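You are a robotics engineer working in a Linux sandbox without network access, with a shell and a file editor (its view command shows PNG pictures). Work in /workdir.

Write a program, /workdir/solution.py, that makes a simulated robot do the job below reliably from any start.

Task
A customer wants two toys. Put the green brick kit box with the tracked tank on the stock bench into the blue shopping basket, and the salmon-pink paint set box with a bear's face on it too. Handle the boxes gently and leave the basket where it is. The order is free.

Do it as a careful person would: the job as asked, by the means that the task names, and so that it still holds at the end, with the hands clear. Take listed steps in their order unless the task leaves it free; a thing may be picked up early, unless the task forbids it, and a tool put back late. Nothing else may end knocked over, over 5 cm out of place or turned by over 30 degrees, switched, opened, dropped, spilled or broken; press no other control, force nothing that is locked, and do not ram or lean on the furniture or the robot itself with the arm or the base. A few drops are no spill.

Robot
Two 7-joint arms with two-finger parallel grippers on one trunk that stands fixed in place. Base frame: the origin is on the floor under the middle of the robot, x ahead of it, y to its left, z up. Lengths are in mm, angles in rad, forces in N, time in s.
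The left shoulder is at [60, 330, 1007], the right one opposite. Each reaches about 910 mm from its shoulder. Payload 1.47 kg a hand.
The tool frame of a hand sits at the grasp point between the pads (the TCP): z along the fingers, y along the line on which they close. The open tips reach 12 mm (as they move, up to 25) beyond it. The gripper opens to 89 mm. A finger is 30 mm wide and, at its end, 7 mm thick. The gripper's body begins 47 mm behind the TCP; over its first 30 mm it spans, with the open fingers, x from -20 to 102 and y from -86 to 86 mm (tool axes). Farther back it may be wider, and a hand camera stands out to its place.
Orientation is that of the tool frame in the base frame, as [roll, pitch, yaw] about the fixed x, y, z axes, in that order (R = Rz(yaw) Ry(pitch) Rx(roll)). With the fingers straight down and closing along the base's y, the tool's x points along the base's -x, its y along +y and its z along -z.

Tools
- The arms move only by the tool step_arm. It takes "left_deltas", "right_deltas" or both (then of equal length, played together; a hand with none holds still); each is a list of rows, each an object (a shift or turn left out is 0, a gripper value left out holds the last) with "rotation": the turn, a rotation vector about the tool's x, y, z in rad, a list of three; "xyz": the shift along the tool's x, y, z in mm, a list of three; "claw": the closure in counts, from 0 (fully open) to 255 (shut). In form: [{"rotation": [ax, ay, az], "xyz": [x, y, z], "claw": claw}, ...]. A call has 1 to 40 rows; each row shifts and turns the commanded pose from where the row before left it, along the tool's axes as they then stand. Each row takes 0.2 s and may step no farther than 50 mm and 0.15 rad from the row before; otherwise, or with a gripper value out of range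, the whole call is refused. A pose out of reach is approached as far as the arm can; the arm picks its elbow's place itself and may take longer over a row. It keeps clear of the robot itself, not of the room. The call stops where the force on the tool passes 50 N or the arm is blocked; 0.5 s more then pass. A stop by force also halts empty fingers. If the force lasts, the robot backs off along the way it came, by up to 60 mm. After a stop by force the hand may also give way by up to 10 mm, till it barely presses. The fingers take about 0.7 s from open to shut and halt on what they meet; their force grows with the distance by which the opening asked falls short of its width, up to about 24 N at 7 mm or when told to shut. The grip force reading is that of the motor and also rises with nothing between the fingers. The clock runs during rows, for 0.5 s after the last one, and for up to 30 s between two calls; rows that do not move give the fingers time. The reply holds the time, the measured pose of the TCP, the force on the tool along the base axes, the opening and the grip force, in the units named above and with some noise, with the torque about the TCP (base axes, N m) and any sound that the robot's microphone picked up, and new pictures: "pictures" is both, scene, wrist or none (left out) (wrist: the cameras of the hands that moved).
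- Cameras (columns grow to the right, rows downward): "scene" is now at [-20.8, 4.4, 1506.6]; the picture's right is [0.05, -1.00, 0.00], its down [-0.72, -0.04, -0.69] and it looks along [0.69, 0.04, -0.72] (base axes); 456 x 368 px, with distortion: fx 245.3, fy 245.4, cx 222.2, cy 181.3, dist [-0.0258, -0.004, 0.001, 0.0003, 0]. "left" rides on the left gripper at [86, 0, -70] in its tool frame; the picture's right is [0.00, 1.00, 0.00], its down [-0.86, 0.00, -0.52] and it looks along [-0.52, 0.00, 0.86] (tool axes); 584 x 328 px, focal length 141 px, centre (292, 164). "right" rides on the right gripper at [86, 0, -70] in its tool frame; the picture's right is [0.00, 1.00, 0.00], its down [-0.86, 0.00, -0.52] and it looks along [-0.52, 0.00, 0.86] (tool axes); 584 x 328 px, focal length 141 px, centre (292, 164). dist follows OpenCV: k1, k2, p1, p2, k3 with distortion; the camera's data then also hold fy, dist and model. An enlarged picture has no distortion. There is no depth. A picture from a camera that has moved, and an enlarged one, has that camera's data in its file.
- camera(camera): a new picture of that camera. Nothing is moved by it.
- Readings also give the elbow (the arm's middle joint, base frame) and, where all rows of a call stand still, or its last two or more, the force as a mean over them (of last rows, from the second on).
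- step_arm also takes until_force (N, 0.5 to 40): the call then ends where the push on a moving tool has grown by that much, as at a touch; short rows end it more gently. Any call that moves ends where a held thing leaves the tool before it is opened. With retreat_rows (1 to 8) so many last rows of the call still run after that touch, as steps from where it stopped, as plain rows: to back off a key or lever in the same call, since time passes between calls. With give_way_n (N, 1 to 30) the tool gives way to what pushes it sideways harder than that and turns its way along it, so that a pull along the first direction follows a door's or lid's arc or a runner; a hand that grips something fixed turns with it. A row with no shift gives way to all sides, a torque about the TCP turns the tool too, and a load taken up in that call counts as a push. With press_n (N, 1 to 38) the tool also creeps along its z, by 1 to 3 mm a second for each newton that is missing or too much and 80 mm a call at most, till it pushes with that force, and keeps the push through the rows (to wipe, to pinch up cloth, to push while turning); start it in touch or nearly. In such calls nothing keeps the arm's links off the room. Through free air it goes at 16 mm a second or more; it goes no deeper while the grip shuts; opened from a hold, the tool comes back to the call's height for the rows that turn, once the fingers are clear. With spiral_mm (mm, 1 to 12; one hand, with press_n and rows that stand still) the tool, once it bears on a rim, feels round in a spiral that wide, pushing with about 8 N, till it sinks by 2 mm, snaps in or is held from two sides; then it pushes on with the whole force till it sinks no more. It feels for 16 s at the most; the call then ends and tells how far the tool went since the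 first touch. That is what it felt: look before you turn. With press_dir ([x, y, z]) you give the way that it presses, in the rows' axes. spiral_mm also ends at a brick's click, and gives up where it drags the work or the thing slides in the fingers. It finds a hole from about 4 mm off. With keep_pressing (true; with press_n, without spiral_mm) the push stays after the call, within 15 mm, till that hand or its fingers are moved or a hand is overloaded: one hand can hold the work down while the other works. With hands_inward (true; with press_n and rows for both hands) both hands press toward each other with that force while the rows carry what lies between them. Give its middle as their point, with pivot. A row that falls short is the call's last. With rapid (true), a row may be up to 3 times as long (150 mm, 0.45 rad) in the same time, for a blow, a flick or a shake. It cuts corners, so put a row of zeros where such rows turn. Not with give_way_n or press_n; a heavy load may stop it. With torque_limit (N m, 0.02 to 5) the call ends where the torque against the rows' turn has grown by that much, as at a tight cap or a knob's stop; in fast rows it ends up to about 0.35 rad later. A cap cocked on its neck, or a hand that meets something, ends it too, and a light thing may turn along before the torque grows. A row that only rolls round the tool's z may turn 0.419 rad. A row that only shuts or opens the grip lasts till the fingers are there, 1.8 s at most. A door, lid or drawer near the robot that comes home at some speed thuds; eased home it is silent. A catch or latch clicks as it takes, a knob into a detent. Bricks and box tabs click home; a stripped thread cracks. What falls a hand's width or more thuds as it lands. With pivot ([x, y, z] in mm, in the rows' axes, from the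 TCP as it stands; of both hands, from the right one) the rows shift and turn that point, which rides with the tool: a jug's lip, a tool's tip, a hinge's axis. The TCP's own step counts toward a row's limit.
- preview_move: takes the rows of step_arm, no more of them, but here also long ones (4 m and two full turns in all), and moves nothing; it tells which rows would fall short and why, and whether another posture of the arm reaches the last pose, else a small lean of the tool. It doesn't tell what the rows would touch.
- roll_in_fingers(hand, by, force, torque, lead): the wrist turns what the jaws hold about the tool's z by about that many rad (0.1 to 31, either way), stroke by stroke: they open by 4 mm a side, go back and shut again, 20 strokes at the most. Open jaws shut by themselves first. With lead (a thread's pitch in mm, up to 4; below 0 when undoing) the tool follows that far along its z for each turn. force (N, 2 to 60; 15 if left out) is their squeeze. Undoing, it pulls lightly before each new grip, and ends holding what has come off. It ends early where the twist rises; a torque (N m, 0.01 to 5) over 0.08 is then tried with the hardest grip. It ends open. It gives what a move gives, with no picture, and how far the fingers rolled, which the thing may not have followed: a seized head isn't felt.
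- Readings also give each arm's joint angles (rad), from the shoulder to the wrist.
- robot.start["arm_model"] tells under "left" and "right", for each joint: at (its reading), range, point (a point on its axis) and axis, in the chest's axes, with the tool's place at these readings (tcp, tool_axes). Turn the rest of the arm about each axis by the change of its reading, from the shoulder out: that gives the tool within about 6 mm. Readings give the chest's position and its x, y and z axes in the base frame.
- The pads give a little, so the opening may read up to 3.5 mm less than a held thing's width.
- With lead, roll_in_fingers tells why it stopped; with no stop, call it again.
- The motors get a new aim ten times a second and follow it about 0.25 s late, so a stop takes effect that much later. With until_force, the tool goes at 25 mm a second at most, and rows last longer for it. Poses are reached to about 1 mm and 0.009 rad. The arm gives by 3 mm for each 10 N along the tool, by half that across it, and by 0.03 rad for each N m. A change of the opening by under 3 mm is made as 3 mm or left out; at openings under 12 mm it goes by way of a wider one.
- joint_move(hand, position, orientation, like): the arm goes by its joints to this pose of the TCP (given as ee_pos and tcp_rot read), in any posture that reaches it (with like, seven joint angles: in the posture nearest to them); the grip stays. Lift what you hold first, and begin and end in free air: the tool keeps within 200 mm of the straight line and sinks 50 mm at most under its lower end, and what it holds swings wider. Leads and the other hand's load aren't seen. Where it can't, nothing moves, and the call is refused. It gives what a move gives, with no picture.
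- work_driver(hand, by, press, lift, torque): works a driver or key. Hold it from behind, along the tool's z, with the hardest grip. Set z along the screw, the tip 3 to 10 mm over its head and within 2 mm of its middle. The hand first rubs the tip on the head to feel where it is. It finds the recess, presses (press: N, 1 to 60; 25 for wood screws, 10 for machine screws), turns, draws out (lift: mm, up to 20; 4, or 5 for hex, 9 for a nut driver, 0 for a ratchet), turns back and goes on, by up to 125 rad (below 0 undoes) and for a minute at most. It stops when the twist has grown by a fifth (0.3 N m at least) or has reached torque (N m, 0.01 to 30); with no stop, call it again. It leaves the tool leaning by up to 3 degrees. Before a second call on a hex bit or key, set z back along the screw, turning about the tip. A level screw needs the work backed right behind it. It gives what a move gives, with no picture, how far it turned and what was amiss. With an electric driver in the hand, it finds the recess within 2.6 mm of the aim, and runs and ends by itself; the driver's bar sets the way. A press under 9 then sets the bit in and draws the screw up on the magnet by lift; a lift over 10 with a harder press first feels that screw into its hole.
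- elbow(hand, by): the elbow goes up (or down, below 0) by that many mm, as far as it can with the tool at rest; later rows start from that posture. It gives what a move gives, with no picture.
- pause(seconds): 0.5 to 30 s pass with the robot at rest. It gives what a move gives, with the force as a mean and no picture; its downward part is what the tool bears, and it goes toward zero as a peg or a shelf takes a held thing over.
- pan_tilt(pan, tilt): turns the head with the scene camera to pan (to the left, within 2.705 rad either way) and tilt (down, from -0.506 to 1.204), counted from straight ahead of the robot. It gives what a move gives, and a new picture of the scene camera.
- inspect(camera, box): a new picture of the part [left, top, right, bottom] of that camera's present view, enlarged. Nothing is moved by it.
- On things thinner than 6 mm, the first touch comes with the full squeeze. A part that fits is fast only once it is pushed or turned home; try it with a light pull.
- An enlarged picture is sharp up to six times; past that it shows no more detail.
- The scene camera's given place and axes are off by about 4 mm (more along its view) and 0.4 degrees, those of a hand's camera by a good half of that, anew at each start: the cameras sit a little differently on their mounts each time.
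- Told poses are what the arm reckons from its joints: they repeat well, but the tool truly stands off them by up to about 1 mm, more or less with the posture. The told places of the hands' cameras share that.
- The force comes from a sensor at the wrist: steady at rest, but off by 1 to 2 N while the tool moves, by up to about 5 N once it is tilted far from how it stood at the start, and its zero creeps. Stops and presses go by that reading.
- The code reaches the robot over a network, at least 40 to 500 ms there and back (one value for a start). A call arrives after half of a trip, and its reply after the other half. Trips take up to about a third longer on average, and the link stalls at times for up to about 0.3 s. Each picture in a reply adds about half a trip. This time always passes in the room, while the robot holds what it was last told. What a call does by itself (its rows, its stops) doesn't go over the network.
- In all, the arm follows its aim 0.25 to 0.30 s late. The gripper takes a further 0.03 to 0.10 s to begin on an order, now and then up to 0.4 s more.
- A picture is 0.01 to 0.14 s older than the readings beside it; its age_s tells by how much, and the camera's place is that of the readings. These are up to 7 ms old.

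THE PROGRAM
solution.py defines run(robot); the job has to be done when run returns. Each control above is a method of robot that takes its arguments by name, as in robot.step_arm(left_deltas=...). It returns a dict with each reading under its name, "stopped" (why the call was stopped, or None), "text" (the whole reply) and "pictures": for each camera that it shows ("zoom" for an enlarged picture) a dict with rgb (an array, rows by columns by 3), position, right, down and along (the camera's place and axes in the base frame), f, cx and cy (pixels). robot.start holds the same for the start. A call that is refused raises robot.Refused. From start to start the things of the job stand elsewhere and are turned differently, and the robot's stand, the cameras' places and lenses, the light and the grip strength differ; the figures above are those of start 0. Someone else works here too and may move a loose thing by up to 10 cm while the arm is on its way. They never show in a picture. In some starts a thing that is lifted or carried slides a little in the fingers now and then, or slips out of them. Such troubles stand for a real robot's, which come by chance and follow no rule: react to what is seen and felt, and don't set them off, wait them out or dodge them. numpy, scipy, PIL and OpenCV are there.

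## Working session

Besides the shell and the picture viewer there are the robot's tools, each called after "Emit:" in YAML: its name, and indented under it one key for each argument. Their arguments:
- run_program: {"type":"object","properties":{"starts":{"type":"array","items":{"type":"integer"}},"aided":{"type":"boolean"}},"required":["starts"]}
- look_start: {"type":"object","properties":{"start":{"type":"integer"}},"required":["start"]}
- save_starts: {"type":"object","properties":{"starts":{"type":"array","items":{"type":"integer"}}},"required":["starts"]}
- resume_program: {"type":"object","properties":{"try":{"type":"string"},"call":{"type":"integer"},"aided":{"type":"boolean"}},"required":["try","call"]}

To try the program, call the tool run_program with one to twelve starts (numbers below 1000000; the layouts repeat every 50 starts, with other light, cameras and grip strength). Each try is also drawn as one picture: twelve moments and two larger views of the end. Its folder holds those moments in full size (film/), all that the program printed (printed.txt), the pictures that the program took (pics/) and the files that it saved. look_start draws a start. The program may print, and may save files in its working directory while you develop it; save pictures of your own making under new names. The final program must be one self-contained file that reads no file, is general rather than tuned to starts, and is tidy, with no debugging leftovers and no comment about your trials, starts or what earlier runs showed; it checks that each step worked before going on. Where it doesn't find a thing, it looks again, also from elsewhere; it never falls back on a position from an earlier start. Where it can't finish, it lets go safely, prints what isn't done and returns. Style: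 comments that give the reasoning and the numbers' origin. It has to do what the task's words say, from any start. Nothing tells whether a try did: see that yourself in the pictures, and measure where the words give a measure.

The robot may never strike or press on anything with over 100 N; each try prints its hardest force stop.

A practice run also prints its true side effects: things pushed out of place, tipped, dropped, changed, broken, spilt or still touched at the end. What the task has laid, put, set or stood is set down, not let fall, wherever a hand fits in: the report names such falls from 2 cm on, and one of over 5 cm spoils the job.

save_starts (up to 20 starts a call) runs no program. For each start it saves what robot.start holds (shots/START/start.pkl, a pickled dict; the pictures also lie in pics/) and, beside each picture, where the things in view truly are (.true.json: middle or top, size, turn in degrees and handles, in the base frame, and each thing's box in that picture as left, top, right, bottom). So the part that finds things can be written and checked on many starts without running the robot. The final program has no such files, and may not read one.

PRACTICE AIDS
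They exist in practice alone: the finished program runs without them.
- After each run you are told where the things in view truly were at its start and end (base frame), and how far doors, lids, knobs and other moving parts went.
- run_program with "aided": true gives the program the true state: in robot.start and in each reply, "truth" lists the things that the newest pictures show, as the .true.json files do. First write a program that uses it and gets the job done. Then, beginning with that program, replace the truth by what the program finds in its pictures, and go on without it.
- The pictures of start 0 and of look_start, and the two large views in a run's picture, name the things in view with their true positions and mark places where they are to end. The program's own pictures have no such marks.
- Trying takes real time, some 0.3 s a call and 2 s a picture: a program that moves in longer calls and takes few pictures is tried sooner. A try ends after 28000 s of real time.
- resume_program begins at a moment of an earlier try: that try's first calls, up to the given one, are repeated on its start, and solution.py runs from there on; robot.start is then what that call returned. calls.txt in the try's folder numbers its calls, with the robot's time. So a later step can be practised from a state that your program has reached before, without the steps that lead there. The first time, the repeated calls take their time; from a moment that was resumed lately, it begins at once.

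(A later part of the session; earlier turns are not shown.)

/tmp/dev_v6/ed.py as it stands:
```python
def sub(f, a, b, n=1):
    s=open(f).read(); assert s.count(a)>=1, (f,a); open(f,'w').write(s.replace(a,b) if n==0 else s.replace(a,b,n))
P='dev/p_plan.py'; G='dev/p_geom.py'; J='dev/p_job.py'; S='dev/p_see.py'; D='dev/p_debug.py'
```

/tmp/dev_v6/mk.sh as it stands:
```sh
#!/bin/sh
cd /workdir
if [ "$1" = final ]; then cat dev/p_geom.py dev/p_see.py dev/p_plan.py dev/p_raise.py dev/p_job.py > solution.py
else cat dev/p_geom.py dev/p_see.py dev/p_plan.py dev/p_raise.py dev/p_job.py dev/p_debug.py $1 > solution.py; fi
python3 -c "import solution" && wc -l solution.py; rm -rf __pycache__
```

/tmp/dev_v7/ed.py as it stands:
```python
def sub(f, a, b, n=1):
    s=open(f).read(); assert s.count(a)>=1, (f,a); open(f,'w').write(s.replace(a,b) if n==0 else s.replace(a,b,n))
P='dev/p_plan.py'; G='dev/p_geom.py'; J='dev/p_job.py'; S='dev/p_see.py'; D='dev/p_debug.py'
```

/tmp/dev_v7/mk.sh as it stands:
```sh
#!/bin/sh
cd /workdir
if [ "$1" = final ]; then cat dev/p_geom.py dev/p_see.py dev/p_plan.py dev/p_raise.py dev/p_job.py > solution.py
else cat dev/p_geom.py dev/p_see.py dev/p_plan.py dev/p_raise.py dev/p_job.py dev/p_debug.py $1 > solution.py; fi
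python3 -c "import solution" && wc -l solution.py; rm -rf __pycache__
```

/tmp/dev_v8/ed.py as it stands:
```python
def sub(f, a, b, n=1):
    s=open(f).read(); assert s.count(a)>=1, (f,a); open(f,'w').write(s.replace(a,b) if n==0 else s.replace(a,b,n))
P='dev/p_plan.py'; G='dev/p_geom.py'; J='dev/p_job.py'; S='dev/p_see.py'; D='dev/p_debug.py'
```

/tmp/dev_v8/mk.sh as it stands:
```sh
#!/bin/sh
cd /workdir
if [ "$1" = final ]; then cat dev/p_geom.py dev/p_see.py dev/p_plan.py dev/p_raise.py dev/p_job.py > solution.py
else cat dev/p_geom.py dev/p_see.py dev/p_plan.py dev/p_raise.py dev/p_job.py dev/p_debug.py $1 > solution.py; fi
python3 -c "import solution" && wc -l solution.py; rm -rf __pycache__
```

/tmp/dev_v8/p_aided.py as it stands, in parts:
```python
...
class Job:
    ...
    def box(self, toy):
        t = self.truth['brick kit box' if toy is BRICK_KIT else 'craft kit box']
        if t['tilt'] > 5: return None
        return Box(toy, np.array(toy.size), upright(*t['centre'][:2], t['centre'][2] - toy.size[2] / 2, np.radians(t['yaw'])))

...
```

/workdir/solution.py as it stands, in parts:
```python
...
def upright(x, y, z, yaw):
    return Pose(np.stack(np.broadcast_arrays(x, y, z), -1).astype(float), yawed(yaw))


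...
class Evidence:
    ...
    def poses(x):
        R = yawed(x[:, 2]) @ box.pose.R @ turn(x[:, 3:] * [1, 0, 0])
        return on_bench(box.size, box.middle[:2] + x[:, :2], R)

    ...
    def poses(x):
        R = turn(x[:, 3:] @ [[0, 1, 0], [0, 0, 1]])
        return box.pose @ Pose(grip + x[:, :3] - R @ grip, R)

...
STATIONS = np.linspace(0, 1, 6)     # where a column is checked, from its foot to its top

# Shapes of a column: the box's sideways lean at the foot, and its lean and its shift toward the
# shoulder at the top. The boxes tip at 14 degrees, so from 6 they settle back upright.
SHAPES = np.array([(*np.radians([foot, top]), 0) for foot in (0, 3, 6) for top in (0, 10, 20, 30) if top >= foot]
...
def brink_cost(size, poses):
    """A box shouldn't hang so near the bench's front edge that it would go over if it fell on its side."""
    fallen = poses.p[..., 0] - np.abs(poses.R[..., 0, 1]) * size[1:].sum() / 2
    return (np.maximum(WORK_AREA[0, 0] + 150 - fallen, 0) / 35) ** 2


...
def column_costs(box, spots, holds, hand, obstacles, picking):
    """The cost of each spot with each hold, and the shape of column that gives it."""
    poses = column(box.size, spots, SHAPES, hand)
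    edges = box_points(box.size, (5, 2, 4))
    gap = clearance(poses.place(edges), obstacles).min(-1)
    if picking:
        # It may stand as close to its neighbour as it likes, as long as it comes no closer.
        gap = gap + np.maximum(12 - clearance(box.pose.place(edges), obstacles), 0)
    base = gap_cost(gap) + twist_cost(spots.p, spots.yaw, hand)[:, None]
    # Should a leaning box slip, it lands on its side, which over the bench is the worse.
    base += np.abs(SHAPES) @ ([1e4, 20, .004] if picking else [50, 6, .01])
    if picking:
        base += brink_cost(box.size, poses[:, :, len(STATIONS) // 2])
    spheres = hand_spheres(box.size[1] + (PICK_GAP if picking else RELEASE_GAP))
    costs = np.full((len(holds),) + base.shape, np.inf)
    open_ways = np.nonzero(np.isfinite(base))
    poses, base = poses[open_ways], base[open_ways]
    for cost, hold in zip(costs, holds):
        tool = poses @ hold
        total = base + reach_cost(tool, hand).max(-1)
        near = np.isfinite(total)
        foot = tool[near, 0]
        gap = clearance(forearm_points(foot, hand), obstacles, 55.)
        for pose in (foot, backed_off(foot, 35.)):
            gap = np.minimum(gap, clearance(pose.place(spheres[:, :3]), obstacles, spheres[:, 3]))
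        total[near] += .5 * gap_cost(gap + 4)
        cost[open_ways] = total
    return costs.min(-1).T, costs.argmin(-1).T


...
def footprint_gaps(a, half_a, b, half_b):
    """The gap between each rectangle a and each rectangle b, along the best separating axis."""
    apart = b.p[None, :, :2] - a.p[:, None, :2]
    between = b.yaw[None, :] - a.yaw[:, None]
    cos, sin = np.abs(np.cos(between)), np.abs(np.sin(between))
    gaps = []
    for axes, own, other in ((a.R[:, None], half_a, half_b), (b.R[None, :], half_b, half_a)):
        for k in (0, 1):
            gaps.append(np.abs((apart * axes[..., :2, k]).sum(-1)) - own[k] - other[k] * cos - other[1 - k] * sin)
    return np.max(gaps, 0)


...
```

```bash
cd /workdir; export OMP_NUM_THREADS=1; cat > /tmp/e3.py <<'E'
exec(open('dev/ed.py').read())
sub(P,'''    apart = b.p[None, :, :2] - a.p[:, None, :2]
''','''    offsets = b.p[None, :, :2] - a.p[:, None, :2]
''')
sub(P,'np.abs((apart * axes','np.abs((offsets * axes')
sub(P,'''# Shapes of a column: the box's sideways lean at the foot, and its lean and its shift toward the
# shoulder at the top. The boxes tip at 14 degrees, so from 6 they settle back upright.''','''# Shapes of a column: the box's sideways lean at the foot, and its lean and its shift toward the shoulder
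# (below 0: away from it) at the top. The boxes tip at 14 degrees, so from 6 they settle back upright.''')
sub(P,'''    if picking:
        base += brink_cost(box.size, poses[:, :, len(STATIONS) // 2])
''','''    base += brink_cost(box.size, poses[:, :, len(STATIONS) // 2]) if picking else 0
''')
sub(P,'''    """A box shouldn't hang so near the bench's front edge that it would go over if it fell on its side."""
''','''    """A box shouldn't hang so near the bench's front edge that, falling on its side, it would slide off."""
''')
E
python3 /tmp/e3.py; dev/mk.sh final; awk 'length>120{print FILENAME": "FNR": "length}' solution.py; python3 - <<'E'
import ast,re
src=open('solution.py').read(); t=ast.parse(src)
names=[n.name for n in ast.walk(t) if isinstance(n,(ast.FunctionDef,ast.ClassDef))]
for n in t.body:
    if isinstance(n,ast.Assign):
        names+=[x.id for tg in n.targets for x in ast.walk(tg) if isinstance(x,ast.Name)]
    if isinstance(n,(ast.Import,ast.ImportFrom)): names+=[(a.asname or a.name) for a in n.names]
print('unused:',[n for n in names if len(re.findall(r'\b'+n+r'\b',src))<2])
print(re.findall(r'.*(?:truth|open\(|pickle|trial|aided|debug|TODO|start \d).*',src))
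print(re.findall(r'.*print\(.*',src))
E
rm -rf /tmp/dev_v9; cp -r dev /tmp/dev_v9; cp solution.py /tmp/final_v9.py
```

```text
1399 solution.py
unused: ['__matmul__', '__getitem__', '__len__']
[]
['                print("Looking again:", trouble)', '            print(f"Not done: the {toy.name} is not in the basket.")']
```

Emit:
run_program:
  starts: [1022,1023,1024,1025,1026,1027,1028,1029,1030,1031,1032,1033]

```text
start 1022: the program ran to its end; ended at 197 s after 59 calls; force stops 0; side effects: none; picture: runs/057_start1022/film.png
truly, at the start (base frame, mm): brick kit box middle [681.0, -223.0, 900.0], turned -7.0 degrees; shopping basket middle [650.0, 0.0, 908.0], turned 0.0 degrees; craft kit box middle [848.0, 262.0, 905.0], turned 68.0 degrees; left basket handle middle [484.0, 0.0, 1021.0], turned to -0.0 degrees (shut 0.0, open 97.0)
truly, at the end (base frame, mm): brick kit box middle [643.0, -48.0, 903.0], turned 0.0 degrees; shopping basket middle [650.0, 0.0, 908.0], turned 0.0 degrees; craft kit box middle [684.0, 36.0, 908.0], turned 1.0 degrees
truly, parts that move: left basket handle turns from 0 (shut) to 97 (open) degrees: -0 at the start, -0 to -0 on the way, -0 at the end; right basket handle turns from 0 (shut) to 97 (open) degrees: -0 at the start, -0 to -0 on the way, -0 at the end; top bench drawer unit drawer slides from 0 (shut) to 475 (open) mm: 0 at the start, 0 to 0 on the way, 0 at the end

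start 1023: the program ran to its end; ended at 284 s after 83 calls; force stops 0; side effects: none; picture: runs/057_start1023/film.png
truly, at the start (base frame, mm): brick kit box middle [863.0, -431.0, 900.0], turned 174.0 degrees; shopping basket middle [650.0, -100.0, 908.0], turned 0.0 degrees; craft kit box middle [638.0, 176.0, 905.0], turned -2.0 degrees; left basket handle middle [484.0, -100.0, 1021.0], turned to -0.0 degrees (shut 0.0, open 97.0)
truly, at the end (base frame, mm): brick kit box middle [656.0, -132.0, 903.0], turned -173.0 degrees; shopping basket middle [650.0, -100.0, 908.0], turned 0.0 degrees; craft kit box middle [607.0, -54.0, 908.0], turned 1.0 degrees
truly, parts that move: left basket handle turns from 0 (shut) to 97 (open) degrees: -0 at the start, -0 to -0 on the way, -0 at the end; right basket handle turns from 0 (shut) to 97 (open) degrees: -0 at the start, -0 to -0 on the way, -0 at the end; top bench drawer unit drawer slides from 0 (shut) to 475 (open) mm: 0 at the start, 0 to 0 on the way, 0 at the end
Looking again: the brick kit box didn't come up
Looking again: the paint set box slipped out

start 1024: the program ran to its end; ended at 219 s after 66 calls; force stops 0; side effects: none; picture: runs/057_start1024/film.png
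truly, at the start (base frame, mm): brick kit box middle [467.0, -378.0, 900.0], turned 158.0 degrees; shopping basket middle [836.0, -31.0, 908.0], turned -174.0 degrees; craft kit box middle [567.0, 251.0, 905.0], turned -31.0 degrees; right basket handle middle [671.0, -47.0, 1021.0], turned to -0.0 degrees (shut 0.0, open 97.0)
truly, at the end (base frame, mm): brick kit box middle [832.0, -62.0, 903.0], turned -166.0 degrees; shopping basket middle [836.0, -31.0, 908.0], turned -174.0 degrees; craft kit box middle [756.0, 11.0, 908.0], turned 5.0 degrees
truly, parts that move: right basket handle turns from 0 (shut) to 97 (open) degrees: -0 at the start, -0 to -0 on the way, -0 at the end; left basket handle turns from 0 (shut) to 97 (open) degrees: -0 at the start, -0 to -0 on the way, -0 at the end; top bench drawer unit drawer slides from 0 (shut) to 475 (open) mm: 0 at the start, 0 to 0 on the way, 0 at the end

start 1025: the program ran to its end; ended at 402 s after 113 calls; force stops 0; side effects: none; picture: runs/057_start1025/film.png
truly, at the start (base frame, mm): brick kit box middle [875.0, -382.0, 900.0], turned -10.0 degrees; shopping basket middle [728.0, 18.0, 908.0], turned 169.0 degrees; craft kit box middle [569.0, 363.0, 905.0], turned 76.0 degrees; right basket handle middle [565.0, 48.0, 1021.0], turned to -0.0 degrees (shut 0.0, open 97.0)
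truly, at the end (base frame, mm): brick kit box middle [688.0, -491.0, 862.0], turned -2.0 degrees; shopping basket middle [728.0, 18.0, 908.0], turned 169.0 degrees; craft kit box middle [683.0, 91.0, 908.0], turned -11.0 degrees
truly, parts that move: right basket handle turns from 0 (shut) to 97 (open) degrees: -0 at the start, -0 to -0 on the way, -0 at the end; left basket handle turns from 0 (shut) to 97 (open) degrees: -0 at the start, -0 to -0 on the way, -0 at the end; top bench drawer unit drawer slides from 0 (shut) to 475 (open) mm: 0 at the start, 0 to 0 on the way, 0 at the end
Looking again: the brick kit box slipped out
Looking again: the brick kit box didn't come up
Looking again: the brick kit box slipped out
Looking again: the brick kit box rests on something that a push would drag along
Looking again: the brick kit box rests on something that a push would drag along
Looking again: the brick kit box rests on something that a push would drag along
Not done: the brick kit box is not in the basket.

start 1026: the program ran to its end; ended at 234 s after 72 calls; force stops 0; side effects: none; picture: runs/057_start1026/film.png
truly, at the start (base frame, mm): brick kit box middle [743.0, -292.0, 900.0], turned -29.0 degrees; shopping basket middle [558.0, -24.0, 908.0], turned 1.0 degrees; craft kit box middle [528.0, 324.0, 905.0], turned 19.0 degrees; left basket handle middle [392.0, -28.0, 1021.0], turned to -0.0 degrees (shut 0.0, open 97.0)
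truly, at the end (base frame, mm): brick kit box middle [568.0, -53.0, 903.0], turned 9.0 degrees; shopping basket middle [557.0, -24.0, 908.0], turned 1.0 degrees; craft kit box middle [473.0, 17.0, 908.0], turned 4.0 degrees
truly, parts that move: left basket handle turns from 0 (shut) to 97 (open) degrees: -0 at the start, -0 to -0 on the way, -0 at the end; right basket handle turns from 0 (shut) to 97 (open) degrees: -0 at the start, -0 to -0 on the way, -0 at the end; top bench drawer unit drawer slides from 0 (shut) to 475 (open) mm: 0 at the start, 0 to 0 on the way, 0 at the end
Looking again: the brick kit box slipped out
Looking again: the paint set box slipped out

start 1027: the program ran to its end; ended at 439 s after 137 calls; force stops 0; side effects: none; picture: runs/057_start1027/film.png
truly, at the start (base frame, mm): brick kit box middle [547.0, -451.0, 900.0], turned -173.0 degrees; shopping basket middle [634.0, -175.0, 908.0], turned -15.0 degrees; craft kit box middle [546.0, 194.0, 905.0], turned 151.0 degrees; left basket handle middle [474.0, -132.0, 1021.0], turned to -0.0 degrees (shut 0.0, open 97.0)
truly, at the end (base frame, mm): brick kit box middle [630.0, -209.0, 903.0], turned 172.0 degrees; shopping basket middle [634.0, -175.0, 908.0], turned -15.0 degrees; craft kit box middle [593.0, -112.0, 908.0], turned 165.0 degrees
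truly, parts that move: left basket handle turns from 0 (shut) to 97 (open) degrees: -0 at the start, -0 to -0 on the way, -0 at the end; right basket handle turns from 0 (shut) to 97 (open) degrees: -0 at the start, -0 to -0 on the way, -0 at the end; top bench drawer unit drawer slides from 0 (shut) to 475 (open) mm: 0 at the start, 0 to 0 on the way, 0 at the end
Looking again: the brick kit box didn't come up
Looking again: the paint set box slipped out
Looking again: the paint set box slipped out
Looking again: the paint set box slipped out

start 1028: the program ran to its end; ended at 198 s after 60 calls; force stops 0; side effects: none; picture: runs/057_start1028/film.png
truly, at the start (base frame, mm): brick kit box middle [647.0, -307.0, 900.0], turned 178.0 degrees; shopping basket middle [671.0, 49.0, 908.0], turned 144.0 degrees; craft kit box middle [596.0, 442.0, 905.0], turned 5.0 degrees; right basket handle middle [537.0, 147.0, 1021.0], turned to -0.0 degrees (shut 0.0, open 97.0)
truly, at the end (base frame, mm): brick kit box middle [654.0, 16.0, 903.0], turned 151.0 degrees; shopping basket middle [671.0, 49.0, 908.0], turned 144.0 degrees; craft kit box middle [656.0, 127.0, 908.0], turned -36.0 degrees
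truly, parts that move: right basket handle turns from 0 (shut) to 97 (open) degrees: -0 at the start, -0 to -0 on the way, -0 at the end; left basket handle turns from 0 (shut) to 97 (open) degrees: -0 at the start, -0 to -0 on the way, -0 at the end; top bench drawer unit drawer slides from 0 (shut) to 475 (open) mm: 0 at the start, 0 to 0 on the way, 0 at the end

start 1029: the program ran to its end; ended at 211 s after 60 calls; force stops 0; side effects: none; picture: runs/057_start1029/film.png
truly, at the start (base frame, mm): brick kit box middle [423.0, -291.0, 900.0], turned 10.0 degrees; shopping basket middle [644.0, 26.0, 908.0], turned -3.0 degrees; craft kit box middle [531.0, 328.0, 905.0], turned -112.0 degrees; left basket handle middle [478.0, 35.0, 1021.0], turned to -0.0 degrees (shut 0.0, open 97.0)
truly, at the end (base frame, mm): brick kit box middle [649.0, -11.0, 903.0], turned 4.0 degrees; shopping basket middle [644.0, 26.0, 908.0], turned -3.0 degrees; craft kit box middle [590.0, 79.0, 908.0], turned 177.0 degrees
truly, parts that move: left basket handle turns from 0 (shut) to 97 (open) degrees: -0 at the start, -0 to -0 on the way, -0 at the end; right basket handle turns from 0 (shut) to 97 (open) degrees: -0 at the start, -0 to -0 on the way, -0 at the end; top bench drawer unit drawer slides from 0 (shut) to 475 (open) mm: 0 at the start, 0 to 0 on the way, 0 at the end

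start 1030: the program ran to its end; ended at 188 s after 60 calls; force stops 0; side effects: none; picture: runs/057_start1030/film.png
truly, at the start (base frame, mm): brick kit box middle [722.0, -310.0, 900.0], turned -12.0 degrees; shopping basket middle [643.0, -15.0, 908.0], turned 173.0 degrees; craft kit box middle [576.0, 268.0, 905.0], turned 82.0 degrees; right basket handle middle [478.0, 5.0, 1021.0], turned to -0.0 degrees (shut 0.0, open 97.0)
truly, at the end (base frame, mm): brick kit box middle [639.0, -51.0, 903.0], turned 1.0 degrees; shopping basket middle [643.0, -15.0, 908.0], turned 173.0 degrees; craft kit box middle [593.0, 46.0, 908.0], turned 173.0 degrees
truly, parts that move: right basket handle turns from 0 (shut) to 97 (open) degrees: -0 at the start, -0 to -0 on the way, -0 at the end; left basket handle turns from 0 (shut) to 97 (open) degrees: -0 at the start, -0 to -0 on the way, -0 at the end; top bench drawer unit drawer slides from 0 (shut) to 475 (open) mm: 0 at the start, 0 to 0 on the way, 0 at the end

start 1031: the program ran to its end; ended at 225 s after 62 calls; force stops 0; side effects: none; picture: runs/057_start1031/film.png
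truly, at the start (base frame, mm): brick kit box middle [596.0, -319.0, 900.0], turned -126.0 degrees; shopping basket middle [706.0, -8.0, 908.0], turned 1.0 degrees; craft kit box middle [741.0, 325.0, 905.0], turned -159.0 degrees; left basket handle middle [540.0, -10.0, 1021.0], turned to -0.0 degrees (shut 0.0, open 97.0)
truly, at the end (base frame, mm): brick kit box middle [711.0, -46.0, 903.0], turned -172.0 degrees; shopping basket middle [706.0, -8.0, 908.0], turned 1.0 degrees; craft kit box middle [648.0, 42.0, 908.0], turned -179.0 degrees
truly, parts that move: left basket handle turns from 0 (shut) to 97 (open) degrees: -0 at the start, -0 to -0 on the way, -0 at the end; right basket handle turns from 0 (shut) to 97 (open) degrees: -0 at the start, -0 to -0 on the way, -0 at the end; top bench drawer unit drawer slides from 0 (shut) to 475 (open) mm: 0 at the start, 0 to 0 on the way, 0 at the end

start 1032: the program ran to its end; ended at 255 s after 78 calls; force stops 0; side effects: none; picture: runs/057_start1032/film.png
truly, at the start (base frame, mm): brick kit box middle [743.0, -396.0, 900.0], turned 9.0 degrees; shopping basket middle [700.0, -100.0, 908.0], turned 0.0 degrees; craft kit box middle [847.0, 220.0, 905.0], turned 45.0 degrees; left basket handle middle [534.0, -100.0, 1021.0], turned to -0.0 degrees (shut 0.0, open 97.0)
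truly, at the end (base frame, mm): brick kit box middle [698.0, -137.0, 903.0], turned 0.0 degrees; shopping basket middle [700.0, -100.0, 908.0], turned 0.0 degrees; craft kit box middle [659.0, -49.0, 908.0], turned 0.0 degrees
truly, parts that move: left basket handle turns from 0 (shut) to 97 (open) degrees: -0 at the start, -0 to -0 on the way, -0 at the end; right basket handle turns from 0 (shut) to 97 (open) degrees: -0 at the start, -0 to -0 on the way, -0 at the end; top bench drawer unit drawer slides from 0 (shut) to 475 (open) mm: 0 at the start, 0 to 0 on the way, 0 at the end
Looking again: the brick kit box slipped out

start 1033: the program ran to its end; ended at 200 s after 60 calls; force stops 0; side effects: none; picture: runs/057_start1033/film.png
truly, at the start (base frame, mm): brick kit box middle [824.0, -322.0, 900.0], turned 149.0 degrees; shopping basket middle [650.0, -50.0, 908.0], turned 0.0 degrees; craft kit box middle [736.0, 321.0, 905.0], turned 143.0 degrees; left basket handle middle [484.0, -50.0, 1021.0], turned to -0.0 degrees (shut 0.0, open 97.0)
truly, at the end (base frame, mm): brick kit box middle [652.0, -79.0, 903.0], turned -172.0 degrees; shopping basket middle [650.0, -50.0, 908.0], turned 0.0 degrees; craft kit box middle [592.0, 4.0, 908.0], turned 180.0 degrees
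truly, parts that move: left basket handle turns from 0 (shut) to 97 (open) degrees: -0 at the start, -0 to -0 on the way, -0 at the end; right basket handle turns from 0 (shut) to 97 (open) degrees: -0 at the start, -0 to -0 on the way, -0 at the end; top bench drawer unit drawer slides from 0 (shut) to 475 (open) mm: 0 at the start, 0 to 0 on the way, 0 at the end
```

```bash
cd /workdir; a=$(ls runs/057_start1025/pics/*scene.png | sed -n 5p); n=$(basename $a | cut -c1-3); b=$(ls runs/057_start1025/pics/*right.png | awk -v n=$n '{split($0,p,"/"); if (substr(p[4],1,3)>n) print}' | sed -n 2p); echo $a $b; python3 - $a $b <<'E'
import sys
from PIL import Image
a=Image.open(sys.argv[1]).crop((240,130,456,300)).resize((648,510),Image.LANCZOS)
b=Image.open(sys.argv[2]).crop((170,30,450,250)).resize((650,510),Image.LANCZOS)
W=Image.new('RGB',(1300,510)); W.paste(a,(0,0)); W.paste(b,(650,0)); W.save('/tmp/v1.png')
E
grep -n "joint_move\|pan_tilt" runs/057_start1025/calls.txt | head -14 | tr '\n' ' '; grep -n "slipped" -B2 -A3 runs/046_start70/printed.txt | cut -c1-150 | grep -A3 -B2 "brick kit" | tail -7; cat dev/x_lay.py | head -12
```

```text
runs/057_start1025/pics/077_scene.png runs/057_start1025/pics/083_right.png
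1:1 3.1 s joint_move 2:2 5.9 s joint_move 3:3 7.1 s pan_tilt 18:18 63.3 s joint_move 19:19 64.4 s pan_tilt 43:43 141.6 s joint_move 44:44 142.6 s pan_tilt 61:61 197.6 s joint_move 62:62 198.7 s pan_tilt 68:68 229.1 s joint_move 69:69 230.2 s pan_tilt 74:74 255.7 s joint_move 75:75 256.8 s pan_tilt 80:80 284.7 s joint_move --
245-147  610.0 r lift<advance               [561, -405, 997] F [1.3, -0.9, -4.2] w 59.7 27.5 el [65, -322, 1305] q7 -0.8 
246-148  614.0 r lift<advance               [560, -404, 1246] F [1.0, -0.8, 0.2] w 0.0 18.6 el [67, -322, 1304] q7 -0.6 stopped in row 14 (right hand)
247:Looking again: the brick kit box slipped out
248-149  615.5 r park<park_both<survey<w    [330, -520, 1270] F [1.4, -0.6, 0.3] w 0.0 22.7 el [-43, -278, 1281] q7 -0.6 
249-        truth [('brick', [603.0, -538.0, 867.0], 7.0, 69), ('shopp', [579.0, -57.0, 908.0], -2.0, 0), ('craft', [671.0, 158.0, 933.0], -165.0, 40)
250-        handles 768/1134 [576.2 -56.8 803. ] yaw -1.6 tilt 0

# practice only: lay a box flat against the basket's side, then run the job
_job_run = _run
def _run(robot):
    job = Job(robot); body = job.body
    job.survey()
    toy = BRICK_KIT if int(round(TRUTH['brick kit box']['centre'][0])) not in _PAINT else PAINT_SET
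    side = -1 if toy is BRICK_KIT else 1
    k = job.basket.pose; yaw = wrap(2 * k.yaw) / 2
    for _ in range(5):
        try:
            plan = job.approach(toy); pick = plan.pick; hand = pick.hand
```

View /tmp/v1.png

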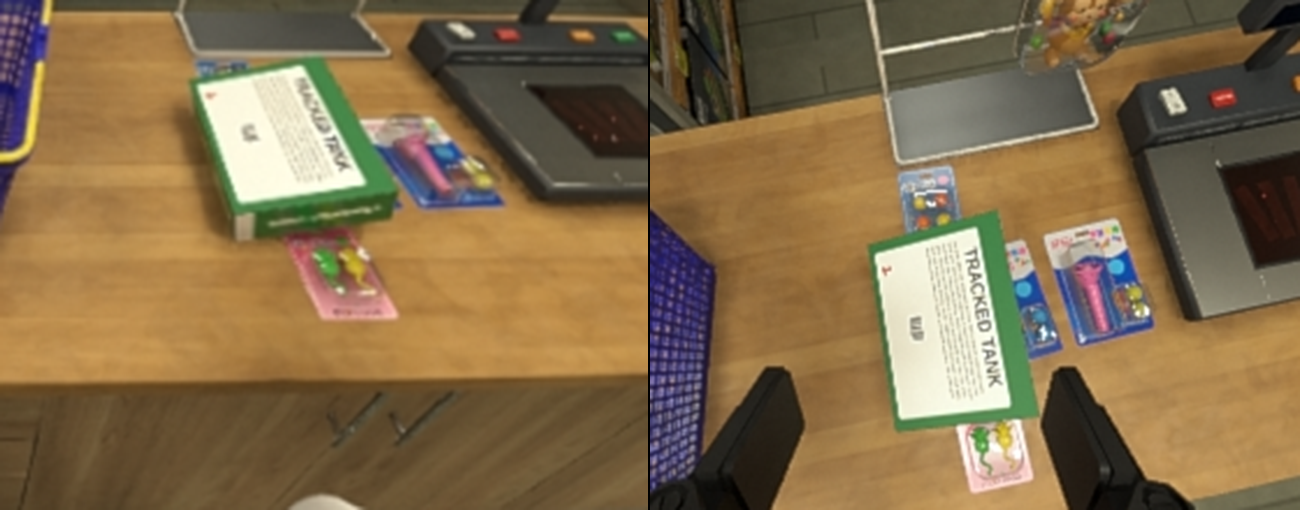

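```bash
cd /workdir && cmp solution.py /tmp/final_v9.py && echo same && wc -l solution.py && ls; ls -d */057* 057* 2>/dev/null; cat dev/summ.sh
```

```text
same
1399 solution.py
dev
pics
runs
shots
solution.py
start0
runs/057_start1022
runs/057_start1023
runs/057_start1024
runs/057_start1025
runs/057_start1026
runs/057_start1027
runs/057_start1028
runs/057_start1029
runs/057_start1030
runs/057_start1031
runs/057_start1032
runs/057_start1033
#!/bin/bash
# compact digest of runs: plans, slides, troubles
for d in $(ls -dv runs/$1*); do echo "== $d"; python3 - "$d" <<'PY'
import sys,re
last=None
for l in open(sys.argv[1]+'/printed.txt'):
    l=l.rstrip()
    if l.startswith('PLAN'):
        k=re.sub(r'cost \S+','',l)
        if k!=last: print('  ',re.sub(r'\s+',' ',l)[5:].replace('.0','')[:110])
        last=k
    elif l.startswith(('Looking','Not done','Traceback','DROP')) or 'Error' in l: print('  !!',l[:150])
    elif 'left the tool' in l or 'sound' in l or 'short' in l or 'blocked' in l: print('  **',re.sub(r'\s+',' ',l)[:60],'…',l[-70:])
    elif 'grip slid' in l and '[0. 0. 0.]' not in l:
        k=l.split('low')[0]
        if k!=last: print('   ~',re.sub(r'\s+',' ',l)[:52])
        last=k
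PY
done
```

```bash
cd /workdir && for d in $(find . -maxdepth 2 -type d -name '057*' | sort); do echo "== $d"; ls $d | tr '\n' ' '; echo; cat $d/printed.txt | head -30; done
```

```text
== ./runs/057_start1022
calls.txt film film.png pics printed.txt solution.py 
== ./runs/057_start1023
calls.txt film film.png pics printed.txt solution.py 
Looking again: the brick kit box didn't come up
Looking again: the paint set box slipped out
== ./runs/057_start1024
calls.txt film film.png pics printed.txt solution.py 
== ./runs/057_start1025
calls.txt film film.png pics printed.txt solution.py 
Looking again: the brick kit box slipped out
Looking again: the brick kit box didn't come up
Looking again: the brick kit box slipped out
Looking again: the brick kit box rests on something that a push would drag along
Looking again: the brick kit box rests on something that a push would drag along
Looking again: the brick kit box rests on something that a push would drag along
Not done: the brick kit box is not in the basket.
== ./runs/057_start1026
calls.txt film film.png pics printed.txt solution.py 
Looking again: the brick kit box slipped out
Looking again: the paint set box slipped out
== ./runs/057_start1027
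calls.txt film film.png pics printed.txt solution.py 
Looking again: the brick kit box didn't come up
Looking again: the paint set box slipped out
Looking again: the paint set box slipped out
Looking again: the paint set box slipped out
== ./runs/057_start1028
calls.txt film film.png pics printed.txt solution.py 
== ./runs/057_start1029
calls.txt film film.png pics printed.txt solution.py 
== ./runs/057_start1030
calls.txt film film.png pics printed.txt solution.py 
== ./runs/057_start1031
calls.txt film film.png pics printed.txt solution.py 
== ./runs/057_start1032
calls.txt film film.png pics printed.txt solution.py 
Looking again: the brick kit box slipped out
== ./runs/057_start1033
calls.txt film film.png pics printed.txt solution.py 
```

```bash
cd /workdir/runs/057_start1026 && cut -c1-260 calls.txt; ls pics | tr '\n' ' '; ls film
```

```text
1 3.4 s joint_move
2 6.3 s joint_move
3 7.6 s pan_tilt
4 13.1 s step_arm
5 13.3 s camera
6 28.7 s step_arm
7 29.0 s camera
8 53.5 s step_arm
9 53.8 s camera
10 56.1 s step_arm
11 57.3 s step_arm
12 60.6 s step_arm
13 60.8 s camera
14 62.9 s step_arm
15 63.1 s camera
16 64.9 s step_arm
17 66.8 s step_arm
18 68.5 s step_arm
19 69.5 s step_arm
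20 71.1 s step_arm
21 74.5 s step_arm
22 75.5 s joint_move
23 76.8 s pan_tilt
24 82.1 s step_arm
25 82.3 s camera
26 97.7 s step_arm
27 97.9 s camera
28 121.8 s step_arm
29 122.0 s camera
30 123.6 s step_arm
31 124.8 s step_arm
32 128.3 s step_arm
33 128.4 s camera
34 130.6 s step_arm
35 130.8 s camera
36 132.5 s step_arm
37 136.1 s step_arm
38 136.3 s camera
39 140.0 s step_arm
40 140.2 s camera
41 140.9 s camera
42 141.3 s camera
43 153.5 s step_arm
44 154.7 s step_arm
45 156.2 s step_arm
46 157.4 s step_arm
47 158.6 s step_arm
48 163.1 s step_arm
49 164.2 s joint_move
50 165.4 s pan_tilt
51 170.5 s step_arm
52 170.7 s camera
53 183.0 s step_arm
54 183.2 s camera
55 193.0 s step_arm
56 193.2 s camera
57 194.8 s step_arm
58 196.0 s step_arm
59 199.4 s step_arm
60 199.6 s camera
61 201.8 s step_arm
62 202.0 s camera
63 203.7 s step_arm
64 207.2 s step_arm
65 207.5 s camera
66 211.5 s step_arm
67 214.2 s joint_move
68 215.5 s pan_tilt
69 217.7 s step_arm
70 222.2 s step_arm
71 222.4 s camera
72 233.8 s joint_move
000_left.json 000_left.png 000_right.json 000_right.png 000_scene.json 000_scene.png 004_scene.json 004_scene.png 007_right.json 007_right.png 010_right.json 010_right.png 013_right.json 013_right.png 018_right.json 018_right.png 020_right.json 020_right.png 030_scene.json 030_scene.png 033_right.json 033_right.png 036_right.json 036_right.png 039_right.json 039_right.png 044_right.json 044_right.png 046_right.json 046_right.png 050_right.json 050_right.png 052_right.json 052_right.png 053_scene.json 053_scene.png 054_right.json 054_right.png 064_scene.json 064_scene.png 066_left.json 066_left.png 069_left.json 069_left.png 072_left.json 072_left.png 076_left.json 076_left.png 078_left.json 078_left.png 082_left.json 082_left.png 085_scene.json 085_scene.png 088_left.json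 088_left.png 00_0s.png
01_8s.png
02_29s.png
03_67s.png
04_77s.png
05_98s.png
06_128s.png
07_141s.png
08_163s.png
09_193s.png
10_215s.png
11_234s.png
```

View /workdir/runs/057_start1026/film.png

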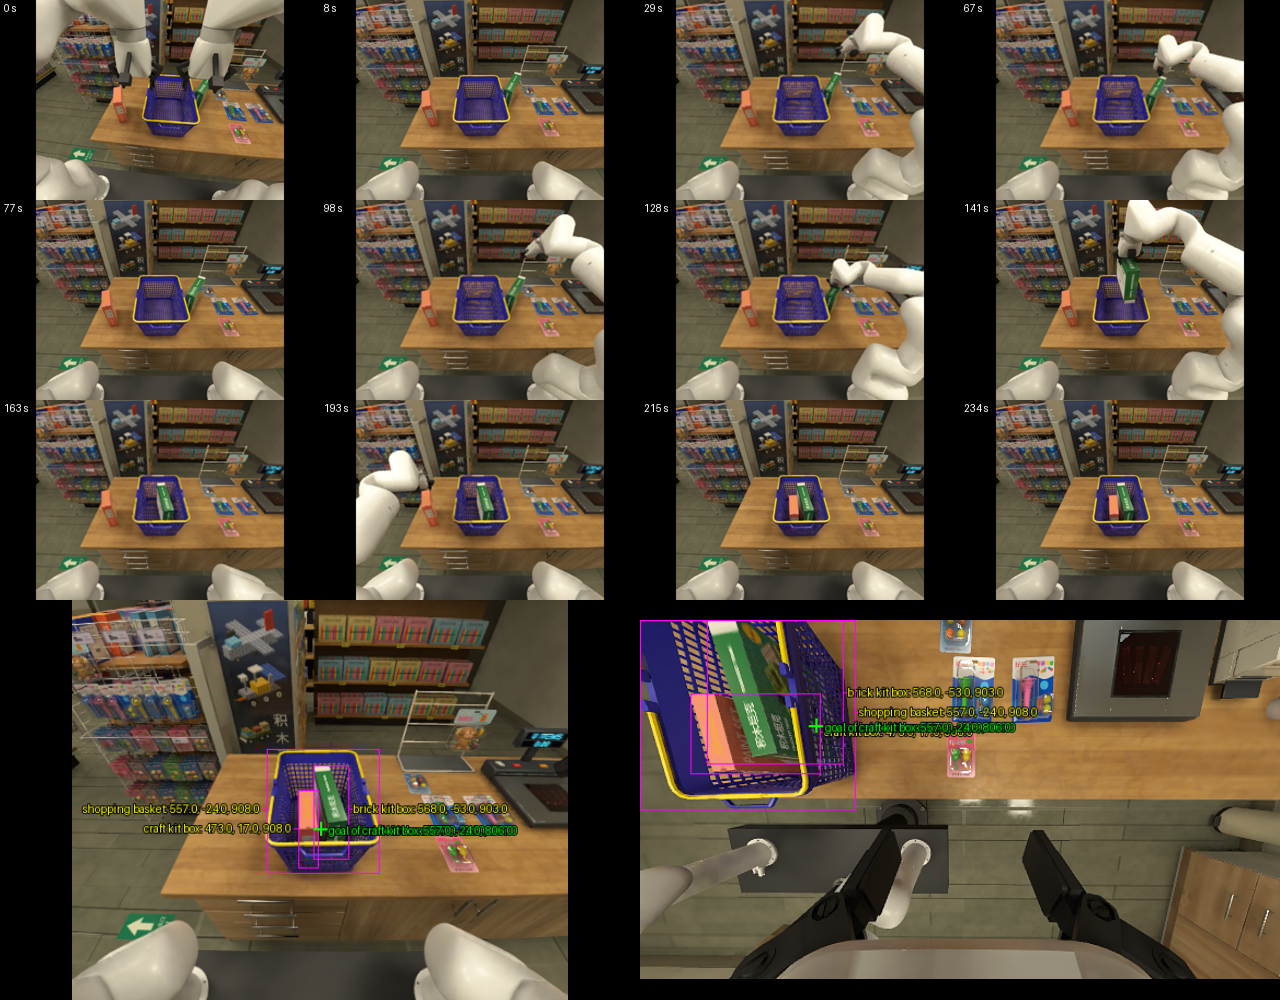

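Emit:
run_program:
  starts: [1026]
  aided: true

```text
start 1026: the program ran to its end; ended at 249 s after 81 calls; force stops 0; side effects: none; picture: runs/058_start1026/film.png
truly, at the start (base frame, mm): brick kit box middle [743.0, -292.0, 900.0], turned -29.0 degrees; shopping basket middle [558.0, -24.0, 908.0], turned 1.0 degrees; craft kit box middle [528.0, 324.0, 905.0], turned 19.0 degrees; left basket handle middle [392.0, -28.0, 1021.0], turned to -0.0 degrees (shut 0.0, open 97.0)
truly, at the end (base frame, mm): brick kit box middle [566.0, -54.0, 903.0], turned 8.0 degrees; shopping basket middle [558.0, -24.0, 908.0], turned 1.0 degrees; craft kit box middle [495.0, 25.0, 908.0], turned 2.0 degrees
truly, parts that move: left basket handle turns from 0 (shut) to 97 (open) degrees: -0 at the start, -0 to -0 on the way, -0 at the end; right basket handle turns from 0 (shut) to 97 (open) degrees: -0 at the start, -0 to -0 on the way, -0 at the end; top bench drawer unit drawer slides from 0 (shut) to 475 (open) mm: 0 at the start, 0 to 0 on the way, 0 at the end
Looking again: the paint set box slipped out
```

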